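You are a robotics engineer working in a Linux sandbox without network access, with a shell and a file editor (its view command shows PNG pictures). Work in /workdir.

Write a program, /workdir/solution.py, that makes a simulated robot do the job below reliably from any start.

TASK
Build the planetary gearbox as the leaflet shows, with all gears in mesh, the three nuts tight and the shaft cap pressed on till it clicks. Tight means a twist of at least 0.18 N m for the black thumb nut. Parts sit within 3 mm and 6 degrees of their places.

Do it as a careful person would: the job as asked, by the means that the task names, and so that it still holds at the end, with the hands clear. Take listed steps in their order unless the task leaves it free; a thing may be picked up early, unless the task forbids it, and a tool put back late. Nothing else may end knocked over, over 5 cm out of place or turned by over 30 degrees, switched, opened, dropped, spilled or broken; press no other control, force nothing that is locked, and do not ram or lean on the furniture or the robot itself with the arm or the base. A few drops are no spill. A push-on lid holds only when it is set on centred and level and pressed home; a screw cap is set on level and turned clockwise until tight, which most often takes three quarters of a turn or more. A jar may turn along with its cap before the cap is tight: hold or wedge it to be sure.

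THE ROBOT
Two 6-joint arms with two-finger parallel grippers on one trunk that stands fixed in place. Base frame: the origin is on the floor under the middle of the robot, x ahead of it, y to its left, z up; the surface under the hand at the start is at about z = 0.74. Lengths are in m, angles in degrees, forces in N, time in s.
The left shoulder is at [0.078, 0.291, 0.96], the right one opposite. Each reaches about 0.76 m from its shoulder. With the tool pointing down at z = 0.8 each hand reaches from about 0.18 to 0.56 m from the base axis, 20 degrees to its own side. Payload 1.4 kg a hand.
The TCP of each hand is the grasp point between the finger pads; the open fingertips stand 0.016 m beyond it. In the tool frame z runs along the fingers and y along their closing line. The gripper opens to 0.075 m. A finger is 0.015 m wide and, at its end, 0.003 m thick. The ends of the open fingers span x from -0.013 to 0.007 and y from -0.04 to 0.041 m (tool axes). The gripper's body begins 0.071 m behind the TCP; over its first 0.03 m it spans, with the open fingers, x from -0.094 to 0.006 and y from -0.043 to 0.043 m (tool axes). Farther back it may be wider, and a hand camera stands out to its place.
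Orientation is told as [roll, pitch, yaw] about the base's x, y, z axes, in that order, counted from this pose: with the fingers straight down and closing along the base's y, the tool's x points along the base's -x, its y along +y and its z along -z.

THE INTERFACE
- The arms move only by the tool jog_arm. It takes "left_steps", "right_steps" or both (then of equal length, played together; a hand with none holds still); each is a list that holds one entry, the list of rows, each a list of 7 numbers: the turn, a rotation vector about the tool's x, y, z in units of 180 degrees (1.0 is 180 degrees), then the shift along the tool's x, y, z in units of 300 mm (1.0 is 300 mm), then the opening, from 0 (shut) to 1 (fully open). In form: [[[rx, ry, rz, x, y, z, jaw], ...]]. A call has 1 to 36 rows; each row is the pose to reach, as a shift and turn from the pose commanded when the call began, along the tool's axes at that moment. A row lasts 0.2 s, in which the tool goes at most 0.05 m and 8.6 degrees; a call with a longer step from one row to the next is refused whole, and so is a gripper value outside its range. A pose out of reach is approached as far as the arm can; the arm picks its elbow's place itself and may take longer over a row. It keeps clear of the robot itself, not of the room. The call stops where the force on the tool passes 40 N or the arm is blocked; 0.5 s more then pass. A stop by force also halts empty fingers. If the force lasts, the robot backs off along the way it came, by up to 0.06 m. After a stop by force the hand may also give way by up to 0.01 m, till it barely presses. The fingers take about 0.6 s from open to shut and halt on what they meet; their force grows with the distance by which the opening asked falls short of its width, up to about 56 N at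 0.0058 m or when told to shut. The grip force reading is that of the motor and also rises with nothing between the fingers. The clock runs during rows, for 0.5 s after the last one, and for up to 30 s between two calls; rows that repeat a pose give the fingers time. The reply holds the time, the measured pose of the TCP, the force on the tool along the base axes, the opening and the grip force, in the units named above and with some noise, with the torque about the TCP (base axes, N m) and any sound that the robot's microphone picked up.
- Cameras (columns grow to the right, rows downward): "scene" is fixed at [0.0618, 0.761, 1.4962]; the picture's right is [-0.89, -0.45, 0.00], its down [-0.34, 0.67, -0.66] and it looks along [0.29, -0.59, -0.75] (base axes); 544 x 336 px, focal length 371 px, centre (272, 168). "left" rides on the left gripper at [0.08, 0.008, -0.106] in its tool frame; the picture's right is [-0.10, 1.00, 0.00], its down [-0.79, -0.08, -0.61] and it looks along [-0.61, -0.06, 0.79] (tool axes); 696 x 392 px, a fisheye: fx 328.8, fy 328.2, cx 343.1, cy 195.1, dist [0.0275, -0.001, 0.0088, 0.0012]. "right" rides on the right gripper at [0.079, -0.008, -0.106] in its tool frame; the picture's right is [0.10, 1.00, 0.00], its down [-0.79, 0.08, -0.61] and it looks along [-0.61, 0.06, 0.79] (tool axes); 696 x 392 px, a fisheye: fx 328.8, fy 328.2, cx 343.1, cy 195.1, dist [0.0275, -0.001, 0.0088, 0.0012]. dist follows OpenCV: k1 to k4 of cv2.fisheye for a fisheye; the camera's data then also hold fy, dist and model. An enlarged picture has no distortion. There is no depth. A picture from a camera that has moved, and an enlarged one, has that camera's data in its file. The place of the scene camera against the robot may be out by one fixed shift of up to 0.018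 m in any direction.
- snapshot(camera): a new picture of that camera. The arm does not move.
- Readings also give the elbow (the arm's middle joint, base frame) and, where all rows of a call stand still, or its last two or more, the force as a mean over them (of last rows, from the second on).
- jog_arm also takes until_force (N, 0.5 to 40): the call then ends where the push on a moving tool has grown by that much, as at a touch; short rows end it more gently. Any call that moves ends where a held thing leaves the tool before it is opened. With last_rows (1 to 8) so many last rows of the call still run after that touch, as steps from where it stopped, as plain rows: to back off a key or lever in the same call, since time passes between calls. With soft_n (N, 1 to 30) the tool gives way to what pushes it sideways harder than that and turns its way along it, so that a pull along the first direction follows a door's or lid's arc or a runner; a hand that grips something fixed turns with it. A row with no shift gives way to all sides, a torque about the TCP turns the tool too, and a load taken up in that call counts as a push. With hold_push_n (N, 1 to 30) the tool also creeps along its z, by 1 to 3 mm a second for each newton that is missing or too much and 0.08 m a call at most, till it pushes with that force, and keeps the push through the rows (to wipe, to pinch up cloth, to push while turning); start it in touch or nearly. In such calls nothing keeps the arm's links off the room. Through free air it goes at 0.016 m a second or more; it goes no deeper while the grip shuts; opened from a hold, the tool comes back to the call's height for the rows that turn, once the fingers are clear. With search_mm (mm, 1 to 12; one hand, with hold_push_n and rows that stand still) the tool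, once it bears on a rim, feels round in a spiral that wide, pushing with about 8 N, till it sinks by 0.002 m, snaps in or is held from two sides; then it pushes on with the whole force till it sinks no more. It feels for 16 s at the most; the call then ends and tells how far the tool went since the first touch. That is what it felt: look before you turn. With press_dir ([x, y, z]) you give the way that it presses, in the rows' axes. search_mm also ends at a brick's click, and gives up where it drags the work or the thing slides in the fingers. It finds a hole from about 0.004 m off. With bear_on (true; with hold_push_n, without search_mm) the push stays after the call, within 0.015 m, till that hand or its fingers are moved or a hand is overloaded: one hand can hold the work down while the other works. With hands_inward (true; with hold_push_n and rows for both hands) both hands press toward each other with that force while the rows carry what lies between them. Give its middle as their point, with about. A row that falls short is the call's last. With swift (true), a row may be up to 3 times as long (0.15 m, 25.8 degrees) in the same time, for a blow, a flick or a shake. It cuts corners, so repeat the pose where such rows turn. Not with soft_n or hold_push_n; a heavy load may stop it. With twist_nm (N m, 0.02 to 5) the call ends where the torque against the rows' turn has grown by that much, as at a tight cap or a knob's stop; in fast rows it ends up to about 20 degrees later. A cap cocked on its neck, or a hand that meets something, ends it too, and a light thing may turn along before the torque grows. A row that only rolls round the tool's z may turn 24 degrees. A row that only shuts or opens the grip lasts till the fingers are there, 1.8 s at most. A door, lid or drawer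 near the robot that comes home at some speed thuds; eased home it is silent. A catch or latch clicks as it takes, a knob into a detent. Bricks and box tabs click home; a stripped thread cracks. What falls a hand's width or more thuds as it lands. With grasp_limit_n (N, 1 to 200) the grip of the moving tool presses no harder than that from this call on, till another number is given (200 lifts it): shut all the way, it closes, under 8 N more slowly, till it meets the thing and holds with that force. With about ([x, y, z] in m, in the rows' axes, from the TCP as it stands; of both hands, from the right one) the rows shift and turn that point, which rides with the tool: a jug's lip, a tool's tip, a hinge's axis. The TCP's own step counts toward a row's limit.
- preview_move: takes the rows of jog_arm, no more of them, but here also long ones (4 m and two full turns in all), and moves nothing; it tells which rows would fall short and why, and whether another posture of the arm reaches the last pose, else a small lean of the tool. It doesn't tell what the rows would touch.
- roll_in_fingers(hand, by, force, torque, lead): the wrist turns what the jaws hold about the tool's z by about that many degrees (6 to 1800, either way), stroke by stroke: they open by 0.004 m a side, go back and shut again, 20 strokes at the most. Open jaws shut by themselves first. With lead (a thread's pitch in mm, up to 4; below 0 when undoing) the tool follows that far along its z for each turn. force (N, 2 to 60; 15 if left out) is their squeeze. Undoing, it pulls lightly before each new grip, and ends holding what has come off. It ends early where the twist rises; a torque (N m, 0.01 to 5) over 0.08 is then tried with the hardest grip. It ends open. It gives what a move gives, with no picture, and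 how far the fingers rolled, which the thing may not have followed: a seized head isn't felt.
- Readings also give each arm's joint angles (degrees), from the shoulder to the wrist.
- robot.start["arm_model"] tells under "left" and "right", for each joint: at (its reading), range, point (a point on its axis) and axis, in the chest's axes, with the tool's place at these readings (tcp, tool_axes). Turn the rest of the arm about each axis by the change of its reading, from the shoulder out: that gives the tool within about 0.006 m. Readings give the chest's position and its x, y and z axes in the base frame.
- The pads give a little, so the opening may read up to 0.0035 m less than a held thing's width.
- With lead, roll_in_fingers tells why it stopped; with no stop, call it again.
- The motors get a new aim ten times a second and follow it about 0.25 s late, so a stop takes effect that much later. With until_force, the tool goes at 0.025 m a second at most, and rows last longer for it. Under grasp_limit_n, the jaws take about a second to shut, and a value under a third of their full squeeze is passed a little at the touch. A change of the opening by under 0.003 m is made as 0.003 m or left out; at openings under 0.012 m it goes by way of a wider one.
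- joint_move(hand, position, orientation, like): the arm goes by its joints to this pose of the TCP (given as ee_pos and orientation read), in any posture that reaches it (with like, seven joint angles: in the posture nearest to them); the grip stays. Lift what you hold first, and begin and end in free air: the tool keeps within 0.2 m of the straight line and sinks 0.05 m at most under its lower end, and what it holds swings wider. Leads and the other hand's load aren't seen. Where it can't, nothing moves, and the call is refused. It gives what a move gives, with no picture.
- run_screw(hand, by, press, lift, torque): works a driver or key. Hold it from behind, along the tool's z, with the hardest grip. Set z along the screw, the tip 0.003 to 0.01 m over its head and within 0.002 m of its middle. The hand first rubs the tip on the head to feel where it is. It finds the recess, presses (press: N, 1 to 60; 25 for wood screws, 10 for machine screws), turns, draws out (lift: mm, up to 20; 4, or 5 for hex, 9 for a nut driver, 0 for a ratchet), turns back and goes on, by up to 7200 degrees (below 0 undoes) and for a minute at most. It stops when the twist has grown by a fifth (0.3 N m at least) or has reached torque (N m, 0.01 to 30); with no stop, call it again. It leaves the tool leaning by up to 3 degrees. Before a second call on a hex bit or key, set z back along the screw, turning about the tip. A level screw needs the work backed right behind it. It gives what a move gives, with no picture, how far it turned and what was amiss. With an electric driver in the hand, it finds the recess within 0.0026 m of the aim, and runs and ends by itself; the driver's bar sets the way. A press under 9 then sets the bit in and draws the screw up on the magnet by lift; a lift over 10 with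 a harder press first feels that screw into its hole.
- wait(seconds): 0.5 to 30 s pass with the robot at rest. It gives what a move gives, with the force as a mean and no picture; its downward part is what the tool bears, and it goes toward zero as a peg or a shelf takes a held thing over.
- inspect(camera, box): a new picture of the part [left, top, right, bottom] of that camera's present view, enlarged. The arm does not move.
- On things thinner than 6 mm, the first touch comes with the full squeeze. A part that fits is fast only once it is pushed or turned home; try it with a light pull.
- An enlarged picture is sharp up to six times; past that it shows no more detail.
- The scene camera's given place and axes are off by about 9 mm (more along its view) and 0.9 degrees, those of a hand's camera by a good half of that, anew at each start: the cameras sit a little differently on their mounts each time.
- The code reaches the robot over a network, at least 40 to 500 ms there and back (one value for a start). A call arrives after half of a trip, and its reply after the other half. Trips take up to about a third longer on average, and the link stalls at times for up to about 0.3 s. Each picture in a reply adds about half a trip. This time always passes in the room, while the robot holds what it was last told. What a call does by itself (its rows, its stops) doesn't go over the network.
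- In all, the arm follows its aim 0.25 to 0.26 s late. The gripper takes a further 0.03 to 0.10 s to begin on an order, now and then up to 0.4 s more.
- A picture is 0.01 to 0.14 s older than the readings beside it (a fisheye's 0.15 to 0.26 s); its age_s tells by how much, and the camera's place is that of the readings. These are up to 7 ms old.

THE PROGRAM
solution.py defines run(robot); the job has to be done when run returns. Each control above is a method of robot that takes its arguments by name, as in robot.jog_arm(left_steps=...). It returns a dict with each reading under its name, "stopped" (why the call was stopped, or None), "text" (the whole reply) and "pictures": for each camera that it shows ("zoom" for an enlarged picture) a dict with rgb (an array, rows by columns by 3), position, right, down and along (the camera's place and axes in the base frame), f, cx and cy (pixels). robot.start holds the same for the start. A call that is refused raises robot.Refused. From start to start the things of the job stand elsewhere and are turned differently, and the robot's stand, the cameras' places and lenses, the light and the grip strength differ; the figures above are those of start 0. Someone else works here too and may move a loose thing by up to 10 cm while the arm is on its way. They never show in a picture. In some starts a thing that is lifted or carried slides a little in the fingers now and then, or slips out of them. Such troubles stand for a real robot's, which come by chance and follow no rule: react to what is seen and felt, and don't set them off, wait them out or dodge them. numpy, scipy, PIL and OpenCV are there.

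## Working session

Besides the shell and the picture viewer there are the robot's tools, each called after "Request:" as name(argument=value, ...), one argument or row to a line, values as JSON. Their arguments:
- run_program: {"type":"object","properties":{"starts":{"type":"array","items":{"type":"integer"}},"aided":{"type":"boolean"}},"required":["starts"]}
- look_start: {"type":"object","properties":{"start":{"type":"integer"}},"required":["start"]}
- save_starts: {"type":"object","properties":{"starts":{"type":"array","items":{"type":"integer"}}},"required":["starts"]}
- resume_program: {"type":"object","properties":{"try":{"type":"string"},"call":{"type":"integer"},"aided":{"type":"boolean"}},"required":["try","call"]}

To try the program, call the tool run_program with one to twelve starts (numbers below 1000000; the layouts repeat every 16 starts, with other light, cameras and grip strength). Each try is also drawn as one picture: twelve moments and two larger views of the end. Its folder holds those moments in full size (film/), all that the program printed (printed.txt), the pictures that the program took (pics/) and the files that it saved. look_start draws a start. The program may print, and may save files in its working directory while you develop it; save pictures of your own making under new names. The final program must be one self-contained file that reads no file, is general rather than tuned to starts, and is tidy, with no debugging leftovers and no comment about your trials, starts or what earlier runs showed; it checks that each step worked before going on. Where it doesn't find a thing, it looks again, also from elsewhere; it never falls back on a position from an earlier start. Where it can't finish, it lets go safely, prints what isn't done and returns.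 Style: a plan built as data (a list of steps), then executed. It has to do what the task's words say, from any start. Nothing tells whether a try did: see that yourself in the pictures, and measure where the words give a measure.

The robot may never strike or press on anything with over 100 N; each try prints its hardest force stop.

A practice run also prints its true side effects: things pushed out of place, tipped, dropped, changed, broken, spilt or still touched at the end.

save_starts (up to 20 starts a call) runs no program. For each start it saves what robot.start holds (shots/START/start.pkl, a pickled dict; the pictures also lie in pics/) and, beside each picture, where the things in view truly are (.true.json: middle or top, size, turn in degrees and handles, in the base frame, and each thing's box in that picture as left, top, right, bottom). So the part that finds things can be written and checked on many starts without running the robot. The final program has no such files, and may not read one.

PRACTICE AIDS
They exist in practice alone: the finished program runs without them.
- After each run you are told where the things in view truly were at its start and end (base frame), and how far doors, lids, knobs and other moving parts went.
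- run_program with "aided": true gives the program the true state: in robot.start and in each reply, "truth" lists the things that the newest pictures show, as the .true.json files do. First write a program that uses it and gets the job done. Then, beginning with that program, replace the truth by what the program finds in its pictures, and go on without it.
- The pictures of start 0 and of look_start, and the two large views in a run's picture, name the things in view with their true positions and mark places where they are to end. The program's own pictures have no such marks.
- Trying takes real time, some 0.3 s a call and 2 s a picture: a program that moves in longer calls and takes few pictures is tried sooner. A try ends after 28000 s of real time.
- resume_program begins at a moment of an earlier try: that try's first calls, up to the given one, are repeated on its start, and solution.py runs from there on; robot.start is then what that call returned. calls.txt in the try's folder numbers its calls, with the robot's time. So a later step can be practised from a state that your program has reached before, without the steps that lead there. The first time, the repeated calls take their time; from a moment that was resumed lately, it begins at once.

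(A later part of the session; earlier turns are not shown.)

```bash
cd /workdir && sed -n 1380,1867p solution.py
```

```text
SLID = [3, 3, 3, 5, 5, 5]
PIVOTS = [turned(pose(), (0, angle, 0), NIP) for angle in (14, -14, 28, -28)]  # of a wide part about the fingers' closing line
SEATED = [0.3, 0.3, 0.25, 0.15, 0.15, 0.3]
UNSEATED = [0.5, 0.5, 6, 3, 3, 10]
TURNING = ("red carrier", "yellow carrier", "planet", "sun", "crank", "nut", "cap")
HOST_PLAY = {"red carrier": 15, "yellow carrier": 15, "sun": 3}  # by how much it may have turned between two looks
HOPS = [(0, 0, 0), (0, 0, 0), (0, 0, -5), (0, 0, 5), (-1.5, 0, 0), (1.5, 0, 0), (0, 1.5, 0), (0, -1.5, 0), (0, 0, 0),
        (-3, 0, 0), (3, 0, 0)]  # ahead, aside and round, where a hole is missed
ANY_YAW = range(0, 360, 15)
SLOW = 12.0
RESTING = 5.0  # N of upward force from which a held part may have come down on something
AWKWARD = 3.5  # the cost of a way from which a detour is considered


class Workshop(Scene):
    """The moves that the building is made of."""

    def __init__(self, robot, kinds):
        super().__init__(robot, kinds)
        self.seated, self.vacant = [], []
        self.troubles = Trouble, robot.Refused

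    def rise(self, arm, level=SAFE):
        if arm.at()[2, 3] < level - 2:
            arm.move(arm.overhead(arm.at(), level), stride=SLOW, rest=2)
            arm.take_bearings()

    def grasp(self, arm, body, grip):
        """Looks at a part from just above, goes down and shuts the fingers on it."""
        self.use(arm).opening = grip.opening
        planned, clear = body.at(), UP * (body.shape.height - grip.tips + 12)
        self.travel(arm, shifted(planned @ grip.hold, clear + 12 * UP), rest=2)
        if not self.track(arm, self.view_of(arm, body, 25), body, PUSHED):
            if body.parent:
                self.locate(body, PUSHED)
            else:
                self.lose(body)
            raise Trouble(f"the {body.kind} isn't seen where it was")
        tool = body.at() @ grip.hold
        if norm(difference(tool, planned @ grip.hold)) > 14 or headroom(tool, grip.opening, Room(self.things()).points, 0.0) > 2.5:
            raise Trouble(f"the {body.kind} doesn't lie as it did")
        arm.move(shifted(tool, clear), tool, stride=8, rest=2, until_force=30)
        if arm.at()[2, 3] > tool[2, 3] + 5:
            self.note_snags(arm)
            raise Trouble(f"the fingers met something beside the {body.kind}")
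        arm.set_opening(0)
        if not arm.holds(grip.width):
            self.belief.loosen(body.slot, PUSHED)
            if arm.gap > grip.width:
                self.note_snags(arm)
            raise Trouble(f"the grip on the {body.kind} missed")

    def note_snags(self, arm):
        """Keeps later grips away from where the fingertips stand."""
        for along, side in itertools.product((-4, 5), (-1, 1)):
            snag = Body(self.belief, "snag")
            snag.anchor = upright(apply(arm.at(), (along, side * (arm.gap / 2 + 1), 16)) - snag.shape.height * UP)
            self.snags.append(snag)

    def take(self, way):
        self.grasp(way.arm, way.body, way.grip)
        if way.body.parent is None and way.body is not self.base and lean_of(way.body.at()) < 2:
            self.vacant.append((way.body.at(), way.body.shape.radius))
        way.body.gripped(way.arm, apply(way.grip.hold, NIP), IN_HAND)
        way.arm.load, way.arm.grip = way.body, way.grip

    def carry(self, arm, to):
        """Takes the held part up over all things, and across until it hangs over a pose."""
        over_all, hold = TABLE + SHAFT_TOP + 10 + 0.25 * arm.load.shape.radius, arm.grip.hold
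        self.rise(arm, over_all + hold[2, 3])
        self.travel(arm, arm.overhead(to @ hold, over_all + hold[2, 3]), rest=2)

    def let_go(self, arm, host, at, sigmas):
        body, arm.load = arm.load, None
        body.attach(host, at, sigmas)
        arm.set_opening(arm.grip.width + OPEN_TO_LEAVE)
        self.rise(arm)

    def spare_seats(self, body):
        """The places on the table where parts have lain that are free and have room for this one."""
        others = [other for other in self.bodies if other is not body]
        return [Seat(None, home[:3, 3], ANY_YAW if radius > body.shape.radius + 5 else [yaw_of(home)], home[2, 3])
                for home, radius in self.vacant if radius >= body.shape.radius
                and not any(norm(other.at()[:2, 3] - home[:2, 3]) < min(radius, other.shape.radius) + 15 for other in others)]

    def put_aside(self, arm, seats):
        """Sets the held part down on the table, which levels it, in the easiest of some places."""
        body, grip = arm.load, arm.grip
        room = Room(self.things(but=body))
        rated = [(*room.landing(arm, grip.hold, grip.width, seat), seat) for seat in seats]
        cost, yaw, _, seat = min(rated, key=lambda entry: entry[0], default=(np.inf, 0, 0, None))
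        if cost == np.inf:
            raise Trouble(f"there is no place to put the {body.kind} down")
        self.carry(arm, seat.at(yaw))
        arm.move(seat.at(yaw, 10 + 0.4 * body.shape.radius) @ grip.hold, stride=20)
        arm.move(seat.at(yaw, -1) @ grip.hold, stride=3, rest=2, until_force=20)
        self.let_go(arm, None, seat.at(yaw), [3, 3, 1, 0.2, 0.2, 5])

    def free_spot(self, wish):
        """The place nearest to a wish where the base has bare table all round it, or None."""
        self.travel(self.use(self.left), self.vantage(self.left, wish, 350), rest=2)
        overview = Overview(self.left)
        hues = cv2.medianBlur(overview.rgb, 9) + 1.0
        hues /= hues.sum(2, keepdims=True)
        from_base = norm(GROUND[..., :2] - self.base.at()[:2, 3])
        around = overview.valid & (np.abs(from_base - 92) < 6)
        if not around.any():
            return None
        bare = (overview.valid & (norm(hues - np.median(hues[around], axis=0)) < 0.04)) | (from_base < 88)
        room = CELL * cv2.distanceTransform(bare.astype(np.uint8), cv2.DIST_L2, 5)
        best = np.unravel_index((norm(GROUND - wish) + 6 * np.maximum(92 - room, 0)).argmin(), room.shape)
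        return GROUND[best] if room[best] > 80 else None

    def stand_base(self):
        """Sets the base down near the arms, turned so that its posts are least in the left hand's way."""
        at = self.base.at()
        wish = np.array([max(min(body.at()[0, 3] for body in self.bodies) + 35, 330), at[1, 3], TABLE])
        spot = self.free_spot(wish) if at[0, 3] > wish[0] + 25 else None
        place = at[:3, 3] if spot is None else np.r_[spot[:2], at[2, 3]]
        turn = wrap(self.left.bearing(place) + 30 - yaw_of(at), 60)
        if norm(place - at[:3, 3]) < 15 and abs(turn) < 10:
            return
        way, = ways_to([Seat(None, place, [yaw_of(at) + turn], place[2])], self.arms, self.things(), [self.base])
        if way.cost == np.inf:
            raise Trouble("the base is out of reach")
        self.take(way)
        arm, end = way.arm, way.seat.at(way.yaw) @ way.grip.hold
        arm.move(shifted(arm.at(), 14 * UP), stride=5)
        arm.move(shifted(end, 12 * UP), stride=SLOW, swing=4)
        arm.move(end, stride=3, rest=2)
        at = self.base.at()
        self.let_go(arm, None, upright(np.r_[at[:2, 3], place[2]], yaw_of(at)), [4, 4, 1, 0.15, 0.15, 3])
        if not self.locate(self.base, PUSHED):
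            raise Trouble("the base didn't get where it was to go")

    def watch(self, arm, seat, body, swings=(), pivots=()):
        """Takes one picture of the gearbox, which may have swung round, and a part, which may have pivoted in the hand.
        Returns whether the part was seen."""
        self.belief.loosen(self.base.slot, [0.3, 0.3, 0, 0, 0, 0.2])
        middle = 0.65 * apply(body.at(), UP * body.shape.height / 3) + 0.35 * apply(self.base.at(), 40 * UP)
        view = arm.look(middle, 80)
        if not self.track(arm, view, self.base, PUSHED, swings):
            raise Trouble("the gearbox isn't seen where it was")
        if seat.host is not self.base:
            self.belief.loosen(seat.host.slot, [0.05, 0.05, 0, 0, 0, 1])
            self.track(arm, view, seat.host, [0, 0, 0, 0, 0, HOST_PLAY[seat.host.kind]])
        return self.track(arm, view, body, SLID if body is arm.load else UNSEATED, pivots)

    def line_up(self, arm, seat, yaw, above):
        """Brings the held part to a height over its seat, looking and correcting until it is there. Returns its yaw."""
        body = arm.load
        for attempt in range(5):
            if not self.watch(arm, seat, body, pivots=PIVOTS if not attempt and body.shape.radius > 30 else ()):
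                raise Trouble(f"the {body.kind} isn't seen in the hand")
            if lean_of(arm.grip.hold @ body.local()) > 11:
                raise Trouble(f"the {body.kind} has tipped in the fingers")
            yaw = seat.meshed(yaw)
            miss = difference(body.at(), seat.at(yaw, above))
            if norm(miss[:2]) < 0.9 + 0.25 * attempt and -2.5 < miss[2] < 4.5 and norm(miss[3:]) < 2 + 0.5 * attempt:
                return yaw
            goal, height = seat.at(yaw, above) @ inverse(body.local()), max(miss[2], 0)
            if height > 2.5 and arm.force[2] > RESTING:
                height += 3
                arm.move(shifted(arm.aim(), UP * height), stride=5, rest=2)
            if attempt:
                arm.take_bearings(0.7)
            arm.move(shifted(goal, UP * height), goal, stride=SLOW, rest=3)
        raise Trouble(f"the {body.kind} can't be lined up with its seat")

    def insert(self, arm, seat):
        """Carries the held part over its seat and slides it on as far as the hand can follow. Returns its yaw."""
        body = arm.load
        cost, yaw, above = Room(self.things(but=body)).landing(arm, inverse(body.local()), arm.grip.width, seat)
        if cost == np.inf:
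            raise Trouble(f"the {body.kind} can't be brought to its seat as it is held")

        def tool(height, turn=0.0):
            return seat.at(yaw + turn, height) @ inverse(body.local())

        def lower(height, *stations, **options):
            """Whether the part gets down to a height."""
            arm.move(*stations, rest=2, until_force=28, **options)
            return difference(body.at(), seat.at(yaw, height))[2] + 0.3 * arm.force[2] < 4.2

        self.carry(arm, seat.at(yaw))
        if seat.rim:
            inward = seat._replace(place=seat.place * (0.95, 0.95, 1))  # keeps the teeth off the rim
            yaw = self.line_up(arm, inward, yaw, seat.rim + 5)
            arm.move(inward.at(yaw, seat.depth() + 5) @ inverse(body.local()), stride=5, rest=2)
        entered = max(above, seat.depth() - 8)
        for ahead, aside, turn in HOPS:
            yaw = self.line_up(arm, seat, yaw, seat.depth() + 5)
            hop = spin(UP * angles_of(arm.at())[0]) @ (ahead, aside, 0)
            if lower(entered, shifted(tool(seat.depth() + 3, turn), hop), shifted(tool(entered - 1, turn), hop), stride=2.5):
                break
            arm.move(shifted(arm.aim(), UP * (seat.depth() + 7 - entered)), stride=5, rest=2)
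            arm.take_bearings()
        else:
            raise Trouble(f"the {body.kind} doesn't slide on")
        if entered > above + 1:
            self.belief.loosen(body.slot, [1, 1, 0.5, 0.5, 0.5, 0.5])
            self.watch(arm, seat, body)
            yaw = seat.meshed(yaw)
            if not lower(above, tool(above), stride=5) and body.kind in TURNING:
                lower(above, *(tool(above + 2, turn) for turn in (-6, 6, -12, 12, 0)), tool(above), swing=3)
        return yaw

    def sits(self, arm, seat, body, yaw):
        """Whether a part that was let go is down in its seat; in doubt, most of three looks decide."""
        votes = []
        for tool in (arm.aim(), *(self.vantage(arm, seat.at(0)[:3, 3], 240, turn) for turn in (60, -60))):
            if tool is None:
                continue
            if norm(difference(tool, arm.aim())) > 1:
                self.travel(arm, tool, rest=2)
            body.attach(seat.host, seat.at(yaw), np.add(SEATED, [0, 0, 0, 0, 0, 4 * (body.kind in TURNING)]))
            if self.watch(arm, seat, body):
                miss = difference(body.at(), seat.at(yaw_of(body.local())))
                votes.append(norm(miss[:2]) < 2.5 and -4 < miss[2] < 2.2 and norm(miss[3:5]) < 6)
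            if sum(votes) > len(votes) / 2:
                return True
        if not votes:
            self.locate(body, UNSEATED)
        return False

    def detour(self, body, direct):
        """A way to a spare place from which a part gets to its seat more easily than it does now, or None."""
        def to_go(way, at):
            return min(way.cost, 20 + norm(at[:2, 3] - direct.seat.at(0)[:2, 3]) / 25)

        others, least, best = self.things(but=body), to_go(direct, body.at()) - 1.5, None
        for way in ways_to(self.spare_seats(body), self.arms, self.things(), [body]):
            if 0.3 * way.cost < least:
                there = Body(Belief(), body.kind)
                there.anchor = way.seat.at(way.yaw)
                cost = 0.3 * way.cost + to_go(*ways_to([direct.seat], self.arms, [*others, there], [there]), there.at())
                if cost < least:
                    least, best = cost, way
        return best

    def way_for(self, kind, seats):
        """The way to the hardest of some seats, after moving a part to a better place if that helps."""
        for detours_left in (2, 1, 0):
            loose = [body for body in self.loose(kind) if body.parent] or self.loose(kind)
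            way = max(ways_to(seats, self.arms, self.things(), loose), key=lambda way: way.cost)
            body = way.body or min(loose, key=lambda body: norm(body.at()[:2, 3] - self.base.at()[:2, 3]))
            detour = self.detour(body, way) if way.cost > AWKWARD and detours_left else None
            if detour is None:
                break
            self.take(detour)
            self.put_aside(detour.arm, [detour.seat._replace(yaws=[detour.yaw])])
        if way.cost == np.inf:
            self.snags.clear()
            self.locate(body, PUSHED)
            raise Trouble(f"there is no way to bring the {kind} to its seat")
        return way

    def fit(self, kind, seats_of):
        """Takes a part of a kind and puts it into one of its seats that is still free."""
        self.find(kind)
        host = seats_of(self)[0].host
        if host is not self.base:
            self.visit(self.working, host, [0, 0, 0, 0, 0, 15])
        taken = [body.at()[:3, 3] for body in self.seated if body.kind == kind]
        way = self.way_for(kind, [seat for seat in seats_of(self) if all(norm(place - seat.at(0)[:3, 3]) > 9 for place in taken)])
        arm, body, seat = way.arm, way.body, way.seat
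        self.take(way)
        for listener in self.arms:
            listener.heard.clear()
        yaw = self.insert(arm, seat)
        self.let_go(arm, seat.host, seat.at(yaw), SEATED)
        if not self.sits(arm, seat, body, yaw):
            raise Trouble(f"the {kind} doesn't sit in its seat")
        body.attach(seat.host, seat.at(yaw_of(body.local())), SEATED)
        self.seated.append(body)
        body.seat = seat
        if kind not in TURNING:
            self.base.shape = self.base.shape.joined(body.shape, upright(seat.place))
            self.bodies.remove(body)

    def unload(self, arm):
        """Puts aside what a hand holds, or notes that it has been lost."""
        if arm.load and arm.holds(arm.grip.width):
            self.put_aside(arm, self.spare_seats(arm.load))
        elif arm.load:
            body, arm.load = arm.load, None
            body.attach(None, upright((*body.at()[:2, 3], TABLE), yaw_of(body.at())), UNKNOWN_PLACE)
            self.lose(body)

    def release(self, arm):
        arm.load = None
        if arm.opening == 0:
            arm.set_opening(arm.gap + OPEN_TO_LEAVE)

    def recover(self):
        """After a trouble: gets the hand empty and up, makes sure of the gearbox, and looks for what has gone astray."""
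        self.working.mishaps.append(self.working.at())
        for move in (self.unload, self.release, self.rise):
            move(self.working)
        if self.base in self.missing or not self.locate(self.base, PUSHED):
            self.find("base")
        self.look_for({body.kind for body in self.astray()})

    def leave(self):
        """Gets the hand empty and clear of the work, going on past any trouble."""
        for move in (self.unload, self.release, self.rise, self.park):
            try:
                move(self.working)
            except self.troubles as trouble:
                print(f"leaving: {trouble}")


# ------------------------------------------------------------------ nuts and cap

THREAD, PITCH = 6.0, 1.0  # how far a nut runs down its post, and how far in a turn
TWIST = 0.3  # N m
STROKE_STEP, LONGEST_STROKE, LAST_STROKES = 7.5, 165.0, 22.5
BEAR_DOWN = 11.0  # how far below a nut the hand aims to hold the gearbox still with its weight
OPEN_TO_SWING = 20.0


class Fitter(Workshop):
    """Adds the moves that make things fast."""

    def best_stroke(self, nut):
        """The arm, the grip and the falling yaws of the longest stroke round a nut."""
        room, seat = Room(self.things(but=nut)), nut.seat
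        xy, _, width, tips = GRIPS["nut"][0]
        strokes = []
        for arm, tilt in itertools.product(self.arms, TILTS[:5]):
            grip = Grip(xy, 90, width, tips, tilt, OPEN_TO_SWING)
            yaws = arm.bearing(seat.at(0)[:3, 3]) - yaw_of(seat.at(0)) + np.arange(LONGEST_STROKE / 2, -90, -STROKE_STEP)
            free = [room.rate(arm, seat.at(yaw, -THREAD) @ grip.hold, grip.opening, 0.5)[0] < 2 for yaw in yaws]
            for is_free, run in itertools.groupby(zip(free, yaws), key=lambda pair: pair[0]):
                run = [yaw for _, yaw in run]
                if is_free and len(run) > 4:
                    dislike = arm.dislike(seat.at(run[0]) @ grip.hold)
                    strokes.append((len(run) - abs(tilt - 10) / 6 + (arm is self.working) - 3 * dislike, arm, grip, run))
        if not strokes:
            raise Trouble("no hand has room to turn the nut")
        return max(strokes, key=lambda stroke: stroke[0])[1:]

    def tighten(self):
        """Turns the last nut down its thread, stroke by stroke, until it twice withstands the twist and goes no farther:
        the hand is stopped by it, or the whole gearbox is dragged round."""
        nut = self.seated[-1]
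        seat, (arm, grip, yaws) = nut.seat, self.best_stroke(nut)

        def tool(yaw, above=0.0):
            return seat.at(yaw, nut.local()[2, 3] - seat.place[2] + above) @ grip.hold

        self.use(arm).opening = grip.opening
        self.travel(arm, tool(yaws[0], 25), rest=2)
        self.watch(arm, seat, nut)
        arm.move(tool(yaws[0]), stride=8, rest=2)
        withstood = 0
        for stroke in itertools.count():
            arm.set_opening(0)
            if not arm.holds(grip.width):
                raise Trouble("the grip on the nut missed")
            to_go = 360 * THREAD / PITCH - nut.wound
            last = withstood or to_go < 2 * STROKE_STEP
            if last:
                arm.move(tool(yaws[0], -BEAR_DOWN), stride=4, rest=2)
            ahead = [yaw for yaw in yaws[1:] if yaws[0] - yaw < (LAST_STROKES + 1 if last else to_go)]
            reply = arm.move(*(tool(yaw, -BEAR_DOWN if last else -1.5) for yaw in ahead),
                             swing=4 if last else 8, dwell=0, twist_nm=TWIST)
            turn = wrap(-yaw_of(inverse(seat.at(yaws[0])) @ arm.at() @ inverse(grip.hold)) - 90) + 90
            nut.wound += turn
            nut.anchor = nut.anchor @ upright(-UP * PITCH * turn / 360, -turn)
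            back = [tool(yaw) for yaw in np.linspace(yaws[0] - turn, yaws[0], int(abs(turn) / 21) + 2)]
            arm.follow([*back[:1] * (3 if last else 0), grip.opening, *back[1:]], rest=2, swift=True)
            arm.take_bearings()
            before = yaw_of(self.base.at())
            if last or stroke % 4 == 3:
                self.belief.loosen(nut.slot, [0, 0, 0.3, 0, 0, 9])
                self.watch(arm, seat, nut, [turned(pose(), -UP * share * turn, nut.at()[:3, 3]) for share in (0.5, 1) if last])
                if norm(difference(arm.aim(), tool(yaws[0]))) > 3:
                    arm.move(tool(yaws[0]), stride=8, rest=2)
            dragged = wrap(before - yaw_of(self.base.at()))
            withstood = withstood + 1 if reply["stopped"] or dragged > 4 else 0
            tight = withstood >= 2 and turn - dragged < 10
            if tight or to_go < -540:
                break
        self.rise(arm)
        if not tight or nut.local()[2, 3] > seat.place[2] - THREAD + 1.5:
            raise Trouble("the nut doesn't come tight")

    def clicked(self):
        return any("snap" in sound or "click" in sound for arm in self.arms for sound in arm.heard)

    def press_cap(self):
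        """Presses the cap, which rests on the shaft, straight down until it clicks."""
        cap = self.seated[-1]
        if self.clicked():
            return
        for _, _, arm, grip in takings(self.arms, self.bodies, [cap], TAKES[0])[:1]:
            self.grasp(arm, cap, grip)
            held = arm.at()
            for depth in (10, 16, 22):
                if not self.clicked():
                    arm.move(shifted(held, -depth * UP), stride=2.5, rest=3)
            arm.follow([*arm.line(arm.aim(), held, 5, 7), held, grip.width + OPEN_TO_LEAVE], rest=0)
            self.rise(arm)
        if not self.clicked():
            raise Trouble("the cap hasn't clicked")


# ------------------------------------------------------------------ the plan

BETWEEN_POSTS = [a + b for a in THIRDS for b in (47, 60, 73)]


def on_posts(z):
    return lambda shop: [Seat(shop.base, np.r_[polar(POST_CIRCLE, a), z], ANY_YAW, POST_TOP) for a in THIRDS]


def on_shaft(z, yaws=ANY_YAW):
    return lambda shop: [Seat(shop.base, z * UP, yaws, SHAFT_TOP)]


def over_posts(z):
    return lambda shop: [Seat(shop.base, z * UP, THIRDS, POST_TOP)]


def last_seated(shop, kind):
    return [body for body in shop.seated if body.kind == kind][-1]


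def on_pins(kind, z):
    """Planets on a carrier's pins, turned so that their teeth meet the gaps of the ring."""
    def seats(shop):
        host = last_seated(shop, kind)
        return [Seat(host, np.r_[polar(PIN_CIRCLE, a), z], range(0, 360, TOOTH), z + 18, (host, -3), 28) for a in THIRDS]
    return seats


def between_planets(kind, z):
    """A sun gear on the shaft, turned so that its teeth meet the gaps of a carrier's planets."""
    return lambda shop: [Seat(shop.base, z * UP, range(0, 360, TOOTH), SHAFT_TOP, (last_seated(shop, kind), 4))]


def on_hexagon(shop):
    return [Seat(last_seated(shop, "sun"), 36 * UP, range(30, 360, 60), 47)]


PLAN = [  # what is done, by which move, and with what
    ("finding the parts", Fitter.survey),
    ("standing the base within reach", Fitter.stand_base),
    *3 * [("a spacer on a post", Fitter.fit, "spacer", on_posts(14))],
    ("the red carrier on the shaft", Fitter.fit, "red carrier", on_shaft(14, BETWEEN_POSTS)),
    ("the lower ring gear", Fitter.fit, "ring", over_posts(24)),
    *3 * [("a lower planet", Fitter.fit, "planet", on_pins("red carrier", 10))],
    ("the yellow carrier", Fitter.fit, "yellow carrier", between_planets("red carrier", 24)),
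    ("the upper ring gear", Fitter.fit, "ring", over_posts(52)),
    *3 * [("an upper planet", Fitter.fit, "planet", on_pins("yellow carrier", 28))],
    ("the sun gear", Fitter.fit, "sun", between_planets("yellow carrier", 52)),
    ("the bridge", Fitter.fit, "bridge", over_posts(80)),
    *3 * [("a nut on a post", Fitter.fit, "nut", on_posts(94)), ("tightening a nut", Fitter.tighten)],
    ("the crank", Fitter.fit, "crank", on_hexagon),
    ("the cap on the shaft", Fitter.fit, "cap", on_shaft(102.5)),
    ("pressing the cap home", Fitter.press_cap),
]
KIT = ["base", *(step[2] for step in PLAN if step[1] is Fitter.fit)]


ATTEMPTS = 8


def perform(shop, name, move, *details):
    """Does one step, setting things right and trying again after a trouble. Returns whether it is done."""
    for attempt in range(ATTEMPTS):
        try:
            if attempt:
                shop.recover()
            move(shop, *details)
            return True
        except shop.troubles as trouble:
            print(f"{name}: {trouble}")
    return False


def run(robot):
    shop, steps = Fitter(robot, KIT), list(PLAN)
    while steps and perform(shop, *steps[0]):
        steps.pop(0)
    shop.leave()
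    print("not done: " + ", ".join(step[0] for step in steps) if steps else "the gearbox is built")
```

```bash
cd /workdir && cat t48.py; ls runs | tail -8
```

```text
import re,glob,sys
for f in sorted(glob.glob(f'runs/{sys.argv[1]}*/dev.txt')):
    L=open(f).read().split('\n'); out=[]; cur=[]
    for i,l in enumerate(L):
        if 'twist_nm' in l and 'jog_arm' in l:
            T=re.search(r' T \[(.*?)\]',l)[1].split(','); F=re.search(r' F \[(.*?)\]',l)[1].split(','); last=(float(T[2]),float(F[2]),'stopped' in l)
        m=re.search(r'stroke (\d+) to go (\S+) by (\S+)',l)
        if m and int(m[2])<16: cur.append(f"{m[2]}:{last[0]:.2f}{'S' if last[2] else ''}/{last[1]:.0f}")
        if 'tight at' in l: out.append(' '.join(cur[-3:])); cur=[]
    print(f[5:16],' | '.join(out))
038_start105
038_start107
038_start108
038_start109
038_start96
038_start97
038_start98
038_start99
```

```bash
cd /workdir && python t48.py 037; python t48.py 038; grep -l -i crack runs/03[5-8]*/dev.txt; ls runs/038_start96; cat runs/038_start96/printed.txt | tail; cat hooks.py | head -80
```

```text
037_start80 -14:0.27/18 -34:-0.06S/3 -39:-0.14S/4 | 2:0.17/27 -20:-0.12S/5 -35:-0.13S/3 | -14:0.24/23 -35:-0.09S/4 -41:-0.14S/0
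037_start81 -20:0.32/24 -40:-0.07S/6 -46:-0.09S/2 | -14:0.20/14 -35:-0.06S/3 -40:-0.06S/-0 | -21:0.30/17 -41:-0.04S/3 -47:-0.05S/4
037_start82 -13:0.28/20 -34:-0.17S/4 -38:-0.13S/3 | -14:0.22/26 -34:-0.19S/9 -48:-0.07S/4 | -14:0.26/15 -35:-0.12S/4 -37:-0.13S/3
037_start83 -16:0.26/14 -37:-0.13S/3 -41:-0.15S/1 | -14:0.18/22 -36:-0.09S/4 -43:-0.12S/4 | -14:0.22/26 -35:-0.16S/16 -40:-0.10S/14
037_start84 -14:0.32/21 -35:-0.03S/4 -44:-0.11S/1 | -21:0.25/13 -42:-0.11S/5 -47:-0.10S/4 | -14:0.20/14 -35:-0.06S/1 -43:-0.12S/0
037_start85 -14:0.25/16 -35:-0.10S/2 -39:-0.06S/3 | -14:0.27/20 -36:-0.11S/3 -40:-0.16S/0 | -14:0.27/23 -35:-0.11S/5 -40:-0.16S/2
037_start87 -14:0.24/16 -34:-0.12S/2 -39:-0.07S/2 | -34:0.23/19 -55:-0.05S/6 -62:-0.14S/3 | -14:0.21/16 -35:-0.06S/4 -45:-0.05S/3
037_start88 2:0.17/20 -20:-0.07S/3 -38:-0.05S/1 | -14:0.21/13 -34:-0.03S/1 -40:-0.10S/1 | -19:0.21/17 -39:-0.13S/4 -44:-0.11S/-0
037_start90 -20:0.21/14 -41:-0.05S/-0 -47:-0.12S/0 | 2:0.14/19 -20:-0.04S/2 -39:-0.12S/1 | -21:0.27/14 -41:-0.19S/2 -43:-0.07S/1
037_start91 -16:0.16/12 -37:-0.05S/3 -45:-0.06S/2 | -16:0.26/15 -37:-0.12S/5 -41:-0.12S/1 | -15:0.24/19 -36:-0.01S/2 -44:-0.08S/2
037_start94 -14:0.31/21 -34:-0.05S/2 -41:-0.14S/0 | 8:0.15/26 -14:-0.03S/10 -30:-0.01S/7 | 2:0.13/17 -19:-0.04S/3
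037_start95 1:0.18/22 -20:-0.02S/2 -38:-0.07S/6 | -21:0.35/26 -42:-0.14S/10 -45:-0.12S/12 | 7:0.15/23 -14:-0.07S/2 -31:-0.17S/1
038_start10 -15:0.26/18 -36:-0.13S/4 -42:-0.13S/2 | 1:0.13/14 -21:-0.07S/0 -38:0.03S/0 | -14:0.26/12 -35:-0.08S/1 -40:-0.06S/4
038_start10 -13:0.27/14 -34:-0.12S/2 -38:-0.24S/4 | -35:0.35/17 -56:-0.16S/4 -59:-0.21S/4 | -15:0.19/20 -36:-0.08S/4 -51:-0.19S/3
038_start10 8:0.09/15 -14:0.26/13 -35:0.00S/0 | 2:0.15/22 -20:0.01S/3 -40:-0.08S/2 | -15:0.19/18 -36:-0.06S/1 -55:-0.20S/2
038_start10 -13:0.31/20 -34:-0.07S/0 -41:-0.11S/1 | -14:0.30/18 -35:-0.14S/5 -38:-0.07S/2 | 1:0.12/14 -20:-0.11S/2 -37:-0.19S/1
038_start10 6:0.15/16 -15:-0.01S/4 -34:-0.11S/2 | -15:0.25/13 -36:-0.09S/0 -39:-0.14S/3 | -15:0.28/21 -36:-0.05S/5 -47:-0.04S/2
038_start10 1:0.15/12 -20:-0.08S/2 -34:-0.03S/0 | 4:0.16/12 -17:-0.12S/1 -32:-0.10S/5 | -14:0.23/16 -34:-0.06S/3 -41:-0.15S/2
038_start10 1:0.24/18 -20:-0.11S/2 -32:-0.13S/1 | -19:0.36/25 -40:-0.11S/14 -43:-0.05S/7 | -37:0.34/15 -57:-0.14S/2 -59:-0.16S/2
038_start10 -15:0.15/14 -37:-0.08S/2 -52:-0.12S/2 | -21:0.31/23 -42:-0.17S/7 -47:-0.15S/2 | -14:0.23/13 -35:0.32/11 -56:-0.12S/3
038_start96 8:0.14/16 -14:-0.04S/3 -34:-0.13S/1 | -72:0.17/17 -93:-0.11S/5 -95:-0.14S/5 | 7:0.14/19 -14:-0.01S/4 -35:-0.17S/3
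038_start97 1:0.20/15 -20:-0.03S/4 -39:-0.17S/2 | 2:0.17/26 -20:-0.02S/4 -40:-0.12S/3 | -15:0.28/19 -35:-0.07S/2 -43:-0.10S/3
038_start98 -20:0.23/19 -41:-0.05S/6 -48:-0.18S/2 | -20:0.16/26 -41:-0.07S/7 -61:-0.08S/4 | 2:0.14/13 -20:-0.09S/4 -38:-0.10S/3
038_start99 1:0.20/21 -20:-0.04S/4 -30:-0.10S/1 | -14:0.24/22 -35:-0.08S/5 -41:-0.08S/4 | -14:0.27/27 -35:-0.11S/10 -38:-0.12S/12
calls.txt
dev.txt
film
film.png
fits
pics
printed.txt
solution.py
state_00_c4.pkl
state_01_c82.pkl
state_02_c95.pkl
state_03_c110.pkl
state_04_c128.pkl
state_05_c143.pkl
state_06_c158.pkl
state_06_c163.pkl
state_07_c185.pkl
state_08_c211.pkl
state_09_c235.pkl
state_10_c262.pkl
state_11_c277.pkl
state_12_c292.pkl
state_13_c315.pkl
state_14_c336.pkl
state_15_c359.pkl
state_16_c375.pkl
state_17_c392.pkl
state_18_c406.pkl
state_19_c470.pkl
state_20_c483.pkl
state_21_c567.pkl
state_22_c581.pkl
state_23_c646.pkl
state_24_c670.pkl
state_25_c694.pkl
state_26_c701.pkl
163 the lower ring gear : the ring has slipped from the fingers
steps done 26 of 26 cpu 288
# ---- dev hooks (not part of the final program)
import os, pickle, sys, time, types, io
np.set_printoptions(precision=2, suppress=True, linewidth=170)
class DEV: calls=0; n=0; views=[]; log=None; t=0.0; keep=False
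def dlog(*a):
    if DEV.log is None: DEV.log=open('dev.txt','w',buffering=1)
    print(f'[{DEV.calls} {DEV.t:.0f}s]',*a,file=DEV.log)
class Counting:
    def __init__(s,robot): s.r=robot; s.start=robot.start; s.Refused=robot.Refused
    def __getattr__(s,name):
        def call(**kw):
            DEV.calls+=1
            r=getattr(s.r,name)(**kw); DEV.t=r.get('time',DEV.t); DEV.last=r
            if name not in ('inspect','snapshot'):
                side=kw.get('hand') or ('left' if 'left_steps' in kw else 'right')
                opts={k:v for k,v in kw.items() if not k.endswith('_steps')}; rows=kw.get(side+'_steps',[[]])[0]
                extra=[l for l in r['text'].split('\n') if not l.startswith(('left_','right_','time','chest','left joints allow','right joints allow'))]
                dlog('  ',name,side,len(rows),opts or '',np.array(r[side+'_ee_pos'])*1000,r[side+'_orientation'],'F',r[side+'_contact_force'],'T',r[side+'_wrist_torque'],'gap %.1f'%(1000*r[side+'_finger_gap']),r[side+'_finger_force'],' | '.join(extra)[:300])
            if 'truth' in r: DEV.truth=r['truth']
            return r
        return call
def overlay(view,shape,at,others,name):
    im=np.ascontiguousarray((255*(view.rgb[...,::-1]/255)**0.7).astype(np.uint8)); o=Outline(view,shape,at,others)
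    for p,w in zip(o.pixels,o.weight): cv2.circle(im,tuple(int(v) for v in p*16),16,(0,255,0) if w>0.5 else (255,0,255),-1,cv2.LINE_AA,4)
    cv2.putText(im,name,(5,24),0,0.8,(255,255,255),2); os.makedirs('fits',exist_ok=True); cv2.imwrite('fits/'+name.replace(' ','_')+'.jpg',im,[1,80])
_sight=Scene.sight
def sight(self,arm,view,body):
    t=time.time(); exp=body.at(); fit,take=_sight(self,arm,view,body); DEV.n+=1
    name=f'{DEV.n:04d} c{DEV.calls} {body.kind} {fit.score:.2f}'
    dlog(f'fit {DEV.n}',arm.side[0],body.kind,f'score {fit.score:.2f} n {fit.count} d',difference(fit.at,exp),'at',fit.at[:3,3],f'yaw {yaw_of(fit.at):.1f} ({time.time()-t:.1f}s)')
    oth=self.in_the_way(arm,body); overlay(view,body.shape,fit.at,oth,name)
    if DEV.keep and body.kind in DEV.keep: DEV.views.append(dict(n=DEV.n,kind=body.kind,rgb=view.rgb.astype(np.uint8),f=view.f,c=view.centre,cam=view.camera,at=fit.at,exp=exp,tool=arm.at(),gap=arm.gap,score=fit.score))
    return fit,take
Scene.sight=sight
def dump(scene):
    sd=np.sqrt(np.diag(scene.belief.spread))
    for a in scene.arms: dlog(a.side,'errors',scene.belief.mean[a.errors],'sd',sd[a.errors],'mount',scene.belief.mean[a.mount_error],sd[a.mount_error])
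    for b in scene.bodies: dlog(' ',b.kind,b.at()[:3,3],'yaw %.1f'%yaw_of(b.at()),sd[b.slot])
    dlog('sizes',{k:round(float(scene.belief.mean[i]),2) for k,i in scene.sizes.items()})
    dlog('missing',[b.kind for b in scene.missing])
class Saver(pickle.Pickler):
    def persistent_id(s,o):
        if isinstance(o,Counting): return ('robot',)
        if isinstance(o,type) and o.__name__=='Refused': return ('refused',)
        if isinstance(o,Shape) and any(v is o for v in SHAPES.values()): return ('shape',next(k for k,v in SHAPES.items() if v is o))
        if isinstance(o,type) and globals().get(o.__name__) is o and o.__module__==Scene.__module__: return ('class',o.__name__)
def save(obj,name):
    with open(name,'wb') as f: Saver(f).dump((obj,DEV.calls,DEV.n))
def restore(name,robot):
    class U(pickle.Unpickler):
        def persistent_load(s,p): return robot if p[0]=='robot' else robot.Refused if p[0]=='refused' else SHAPES[p[1]] if p[0]=='shape' else globals()[p[1]]
    obj,DEV.calls,DEV.n=U(open(name,'rb')).load(); return obj
_follow=Arm.follow
def follow(self,path,rest=1,**o):
    r=_follow(self,path,rest,**o); want=self.command
    if len(path)>1: dlog('     lag',self.reading[:3,3]-want[:3,3],rotvec(self.reading[:3,:3]@want[:3,:3].T))
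    return r
Arm.follow=follow
```

```bash
cd /workdir && for f in runs/03[3-8]*/printed.txt; do n=$(grep -vc "steps done" $f); if [ $n -gt 0 ]; then echo "== $f"; head -8 $f | cut -c1-140; fi; done; grep -h -i -o "stopped[^|]*" runs/03[5-8]*/dev.txt | sed 's/[0-9.]\+/N/g' | cut -c1-110 | sort | uniq -c | sort -rn | head
```

```text
== runs/033_start23/printed.txt
139 the red carrier on the shaft : the red carrier isn't seen where it was
259 a lower planet : the gearbox isn't seen where it was
steps done 26 of 26 cpu 295
== runs/033_start24/printed.txt
255 a lower planet : the planet isn't seen where it was
717 the crank : the crank doesn't slide on
759 the cap on the shaft : the cap doesn't sit in its seat
steps done 26 of 26 cpu 264
== runs/033_start25/printed.txt
180 a lower planet : the fingers met something beside the planet
186 a lower planet : the fingers met something beside the planet
192 a lower planet : the fingers met something beside the planet
198 a lower planet : the fingers met something beside the planet
203 a lower planet : the planet doesn't lie as it did
209 a lower planet : the fingers met something beside the planet
215 a lower planet : the fingers met something beside the planet
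222 a lower planet : the fingers met something beside the planet
== runs/033_start26/printed.txt
676 the cap on the shaft : the cap doesn't sit in its seat
725 the cap on the shaft : the cap doesn't sit in its seat
819 the cap on the shaft : a cap isn't to be found
910 the cap on the shaft : a cap isn't to be found
1003 the cap on the shaft : a cap isn't to be found
1091 the cap on the shaft : a cap isn't to be found
1184 the cap on the shaft : a cap isn't to be found
1275 the cap on the shaft : a cap isn't to be found
== runs/033_start27/printed.txt
305 an upper planet : the planet isn't seen where it was
steps done 26 of 26 cpu 210
== runs/033_start29/printed.txt
625 tightening a nut : the gearbox isn't seen where it was
642 tightening a nut : the gearbox isn't seen where it was
steps done 26 of 26 cpu 338
== runs/033_start34/printed.txt
294 a lower planet : a planet isn't to be found
388 a lower planet : a planet isn't to be found
476 a lower planet : the planet isn't seen where it was
966 the crank : the crank doesn't slide on
steps done 26 of 26 cpu 274
== runs/033_start37/printed.txt
174 the lower ring gear : the ring doesn't lie as it did
636 the crank : the grip on the crank missed
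642 the crank : the crank doesn't lie as it did
649 the crank : the grip on the crank missed
655 the crank : the crank doesn't lie as it did
steps done 26 of 26 cpu 388
== runs/035_start49/printed.txt
211 a lower planet : the planet doesn't sit in its seat
359 a lower planet : the planet doesn't slide on
steps done 26 of 26 cpu 421
== runs/035_start50/printed.txt
397 a lower planet : the planet isn't seen where it was
steps done 26 of 26 cpu 364
== runs/035_start51/printed.txt
163 the lower ring gear : the ring isn't seen where it was
steps done 26 of 26 cpu 339
== runs/035_start54/printed.txt
301 the yellow carrier : the yellow carrier isn't seen where it was
767 the cap on the shaft : there is no way to bring the cap to its seat
771 the cap on the shaft : there is no way to bring the cap to its seat
775 the cap on the shaft : there is no way to bring the cap to its seat
780 the cap on the shaft : there is no way to bring the cap to its seat
784 the cap on the shaft : there is no way to bring the cap to its seat
788 the cap on the shaft : there is no way to bring the cap to its seat
792 the cap on the shaft : there is no way to bring the cap to its seat
== runs/035_start55/printed.txt
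174 the red carrier on the shaft : the red carrier isn't seen in the hand
203 the lower ring gear : the ring has slipped from the fingers
steps done 26 of 26 cpu 506
== runs/035_start57/printed.txt
196 a lower planet : the planet doesn't lie as it did
steps done 26 of 26 cpu 348
== runs/035_start61/printed.txt
216 a lower planet : the grip on the planet missed
351 an upper planet : the planet isn't seen where it was
737 tightening a nut : the gearbox isn't seen where it was
steps done 26 of 26 cpu 541
== runs/035_start63/printed.txt
382 tightening a nut : the gearbox isn't seen where it was
387 tightening a nut : the gearbox isn't seen where it was
392 tightening a nut : the gearbox isn't seen where it was
397 tightening a nut : the gearbox isn't seen where it was
402 tightening a nut : the gearbox isn't seen where it was
407 tightening a nut : the gearbox isn't seen where it was
412 tightening a nut : the gearbox isn't seen where it was
417 tightening a nut : the gearbox isn't seen where it was
== runs/036_start66/printed.txt
733 the cap on the shaft : the arm was stopped on its way
737 the cap on the shaft : the arm was stopped on its way
748 the cap on the shaft : the cap isn't seen where it was
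770 the cap on the shaft : the grip on the cap missed
780 the cap on the shaft : the cap isn't seen where it was
steps done 26 of 26 cpu 319
== runs/036_start68/printed.txt
151 a spacer on a post : the spacer isn't seen where it was
411 an upper planet : a pose is out of the arm's reach
421 an upper planet : row 16 steps farther than a row can; nothing moved
430 an upper planet : the planet isn't seen where it was
617 an upper planet : a planet isn't to be found
759 an upper planet : a planet isn't to be found
901 an upper planet : a planet isn't to be found
1044 an upper planet : a planet isn't to be found
== runs/036_start69/printed.txt
195 the lower ring gear : the ring has slipped from the fingers
225 a lower planet : the planet doesn't lie as it did
433 the bridge : the bridge has slipped from the fingers
489 the bridge : the bridge isn't seen where it was
497 the bridge : the bridge isn't seen where it was
505 the bridge : the bridge isn't seen where it was
513 the bridge : the bridge isn't seen where it was
522 the bridge : the bridge isn't seen where it was
== runs/036_start71/printed.txt
251 the upper ring gear : the grip on the ring missed
263 the upper ring gear : the ring isn't seen where it was
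steps done 26 of 26 cpu 355
== runs/036_start74/printed.txt
188 the lower ring gear : the ring has slipped from the fingers
455 the upper ring gear : a ring isn't to be found
616 the upper ring gear : a ring isn't to be found
777 the upper ring gear : a ring isn't to be found
938 the upper ring gear : a ring isn't to be found
1099 the upper ring gear : a ring isn't to be found
1260 the upper ring gear : a ring isn't to be found
1422 the upper ring gear : a ring isn't to be found
== runs/036_start75/printed.txt
345 an upper planet : a pose is out of the arm's reach
395 an upper planet : the planet isn't seen where it was
499 an upper planet : the planet can't be lined up with its seat
669 an upper planet : a planet isn't to be found
811 an upper planet : a planet isn't to be found
953 an upper planet : a planet isn't to be found
1095 an upper planet : a planet isn't to be found
1237 an upper planet : a planet isn't to be found
== runs/036_start76/printed.txt
263 the yellow carrier : the yellow carrier isn't seen where it was
steps done 26 of 26 cpu 309
== runs/036_start77/printed.txt
218 a lower planet : the grip on the planet missed
steps done 26 of 26 cpu 452
== runs/037_start80/printed.txt
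165 the lower ring gear : the ring isn't seen where it was
steps done 26 of 26 cpu 268
== runs/037_start82/printed.txt
233 a lower planet : the planet has tipped in the fingers
324 the yellow carrier : the yellow carrier isn't seen where it was
steps done 26 of 26 cpu 288
== runs/037_start83/printed.txt
229 a lower planet : the planet isn't seen where it was
steps done 26 of 26 cpu 210
== runs/037_start85/printed.txt
184 a lower planet : the planet doesn't lie as it did
steps done 26 of 26 cpu 299
== runs/037_start87/printed.txt
242 a lower planet : the planet can't be brought to its seat as it is held
steps done 26 of 26 cpu 222
== runs/037_start88/printed.txt
112 standing the base within reach : the base has slipped from the fingers
steps done 26 of 26 cpu 237
== runs/037_start90/printed.txt
361 the bridge : the bridge isn't seen where it was
steps done 26 of 26 cpu 256
== runs/037_start95/printed.txt
332 an upper planet : the planet isn't seen where it was
steps done 26 of 26 cpu 213
== runs/038_start100/printed.txt
274 a lower planet : the planet can't be brought to its seat as it is held
325 the yellow carrier : the yellow carrier isn't seen in the hand
steps done 26 of 26 cpu 320
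== runs/038_start101/printed.txt
389 the sun gear : the sun can't be lined up with its seat
steps done 26 of 26 cpu 336
== runs/038_start108/printed.txt
156 the red carrier on the shaft : the red carrier isn't seen where it was
steps done 26 of 26 cpu 281
== runs/038_start96/printed.txt
163 the lower ring gear : the ring has slipped from the fingers
steps done 26 of 26 cpu 288
== runs/038_start97/printed.txt
304 an upper planet : the planet isn't seen where it was
steps done 26 of 26 cpu 280
== runs/038_start98/printed.txt
795 the cap on the shaft : the grip on the cap missed
803 the cap on the shaft : the cap isn't seen where it was
steps done 26 of 26 cpu 342
    179 stopped in row N (left hand): the torque grew by the amount asked; the commanded pose is now the measured one 
    179 stopped in row N (left hand): the torque grew by the amount asked; the commanded pose is now the measured one
    164 stopped in row N (right hand): the torque grew by the amount asked; the commanded pose is now the measured one
      5 stopped in row N (left hand): the held thing left the tool; the commanded pose is now the measured one
      3 stopped in row N (left hand): the force on the tool passed its limit at N N (the readings are from after the s
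      2 stopped on its way')
      1 stopped in row N (right hand): the held thing left the tool; the commanded pose is now the measured one
      1 stopped in row N (left hand): the force on the tool changed by as much as was asked; the commanded pose now li
```

```bash
cd /workdir && grep -n -i -E "leaves|left the|thud|slipped" runs/03[3-8]*/dev.txt | cut -c1-330 | head -40
```

```text
runs/035_start55/dev.txt:509:[203 399s]    jog_arm left 12  [317.9 602.4 822.5] [0.5, -10.7, 84.8] F [-0.7, -0.6, -2.5] T [0.05, -0.03, -0.01] gap 0.0 41.3 stopped in row 5 (left hand): the held thing left the tool; the commanded pose is now the measured one
runs/035_start55/dev.txt:510:[203 399s] TROUBLE Trouble('the ring has slipped from the fingers')
runs/036_start69/dev.txt:488:[195 466s]    jog_arm left 14  [357.4 538.8 827.3] [-0.2, -12.2, 87.0] F [0.0, 0.3, -2.0] T [-0.01, -0.04, -0.03] gap 0.0 45.0 stopped in row 6 (left hand): the held thing left the tool; the commanded pose is now the measured one
runs/036_start69/dev.txt:489:[195 466s] TROUBLE Trouble('the ring has slipped from the fingers')
runs/036_start69/dev.txt:1192:[433 1148s]    jog_arm right 14  [ 516.4 -234.9  887.4] [3.7, -27.8, 62.7] F [2.0, -0.7, 1.0] T [-0.04, 0.01, 0.02] gap 0.0 44.5 stopped in row 12 (right hand): the held thing left the tool; the commanded pose is now the measured one
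runs/036_start69/dev.txt:1193:[433 1148s] TROUBLE Trouble('the bridge has slipped from the fingers')
runs/036_start74/dev.txt:487:[188 383s]    jog_arm left 14  [430.8 441.6 905.7] [1.9, -8.6, -28.0] F [-0.7, -0.8, -2.1] T [0.06, -0.05, -0.02] gap 0.0 41.8 stopped in row 13 (left hand): the held thing left the tool; the commanded pose is now the measured one
runs/036_start74/dev.txt:488:[188 383s] TROUBLE Trouble('the ring has slipped from the fingers')
runs/037_start88/dev.txt:288:[112 188s]    jog_arm left 5  [333.7  65.6 860.4] [2.4, -9.3, 19.1] F [1.2, -0.1, -0.2] T [-0.01, 0.02, -0.01] gap 0.0 43.4 stopped in row 5 (left hand): the held thing left the tool; the commanded pose is now the measured one
runs/037_start88/dev.txt:289:[112 188s] TROUBLE Trouble('the base has slipped from the fingers')
runs/038_start96/dev.txt:444:[163 365s]    jog_arm left 14  [500.4 443.3 820.6] [1.9, -12.1, -2.4] F [0.0, -0.5, -2.1] T [0.06, -0.03, 0.02] gap 0.0 43.0 stopped in row 5 (left hand): the held thing left the tool; the commanded pose is now the measured one
runs/038_start96/dev.txt:445:[163 365s] TROUBLE Trouble('the ring has slipped from the fingers')
```

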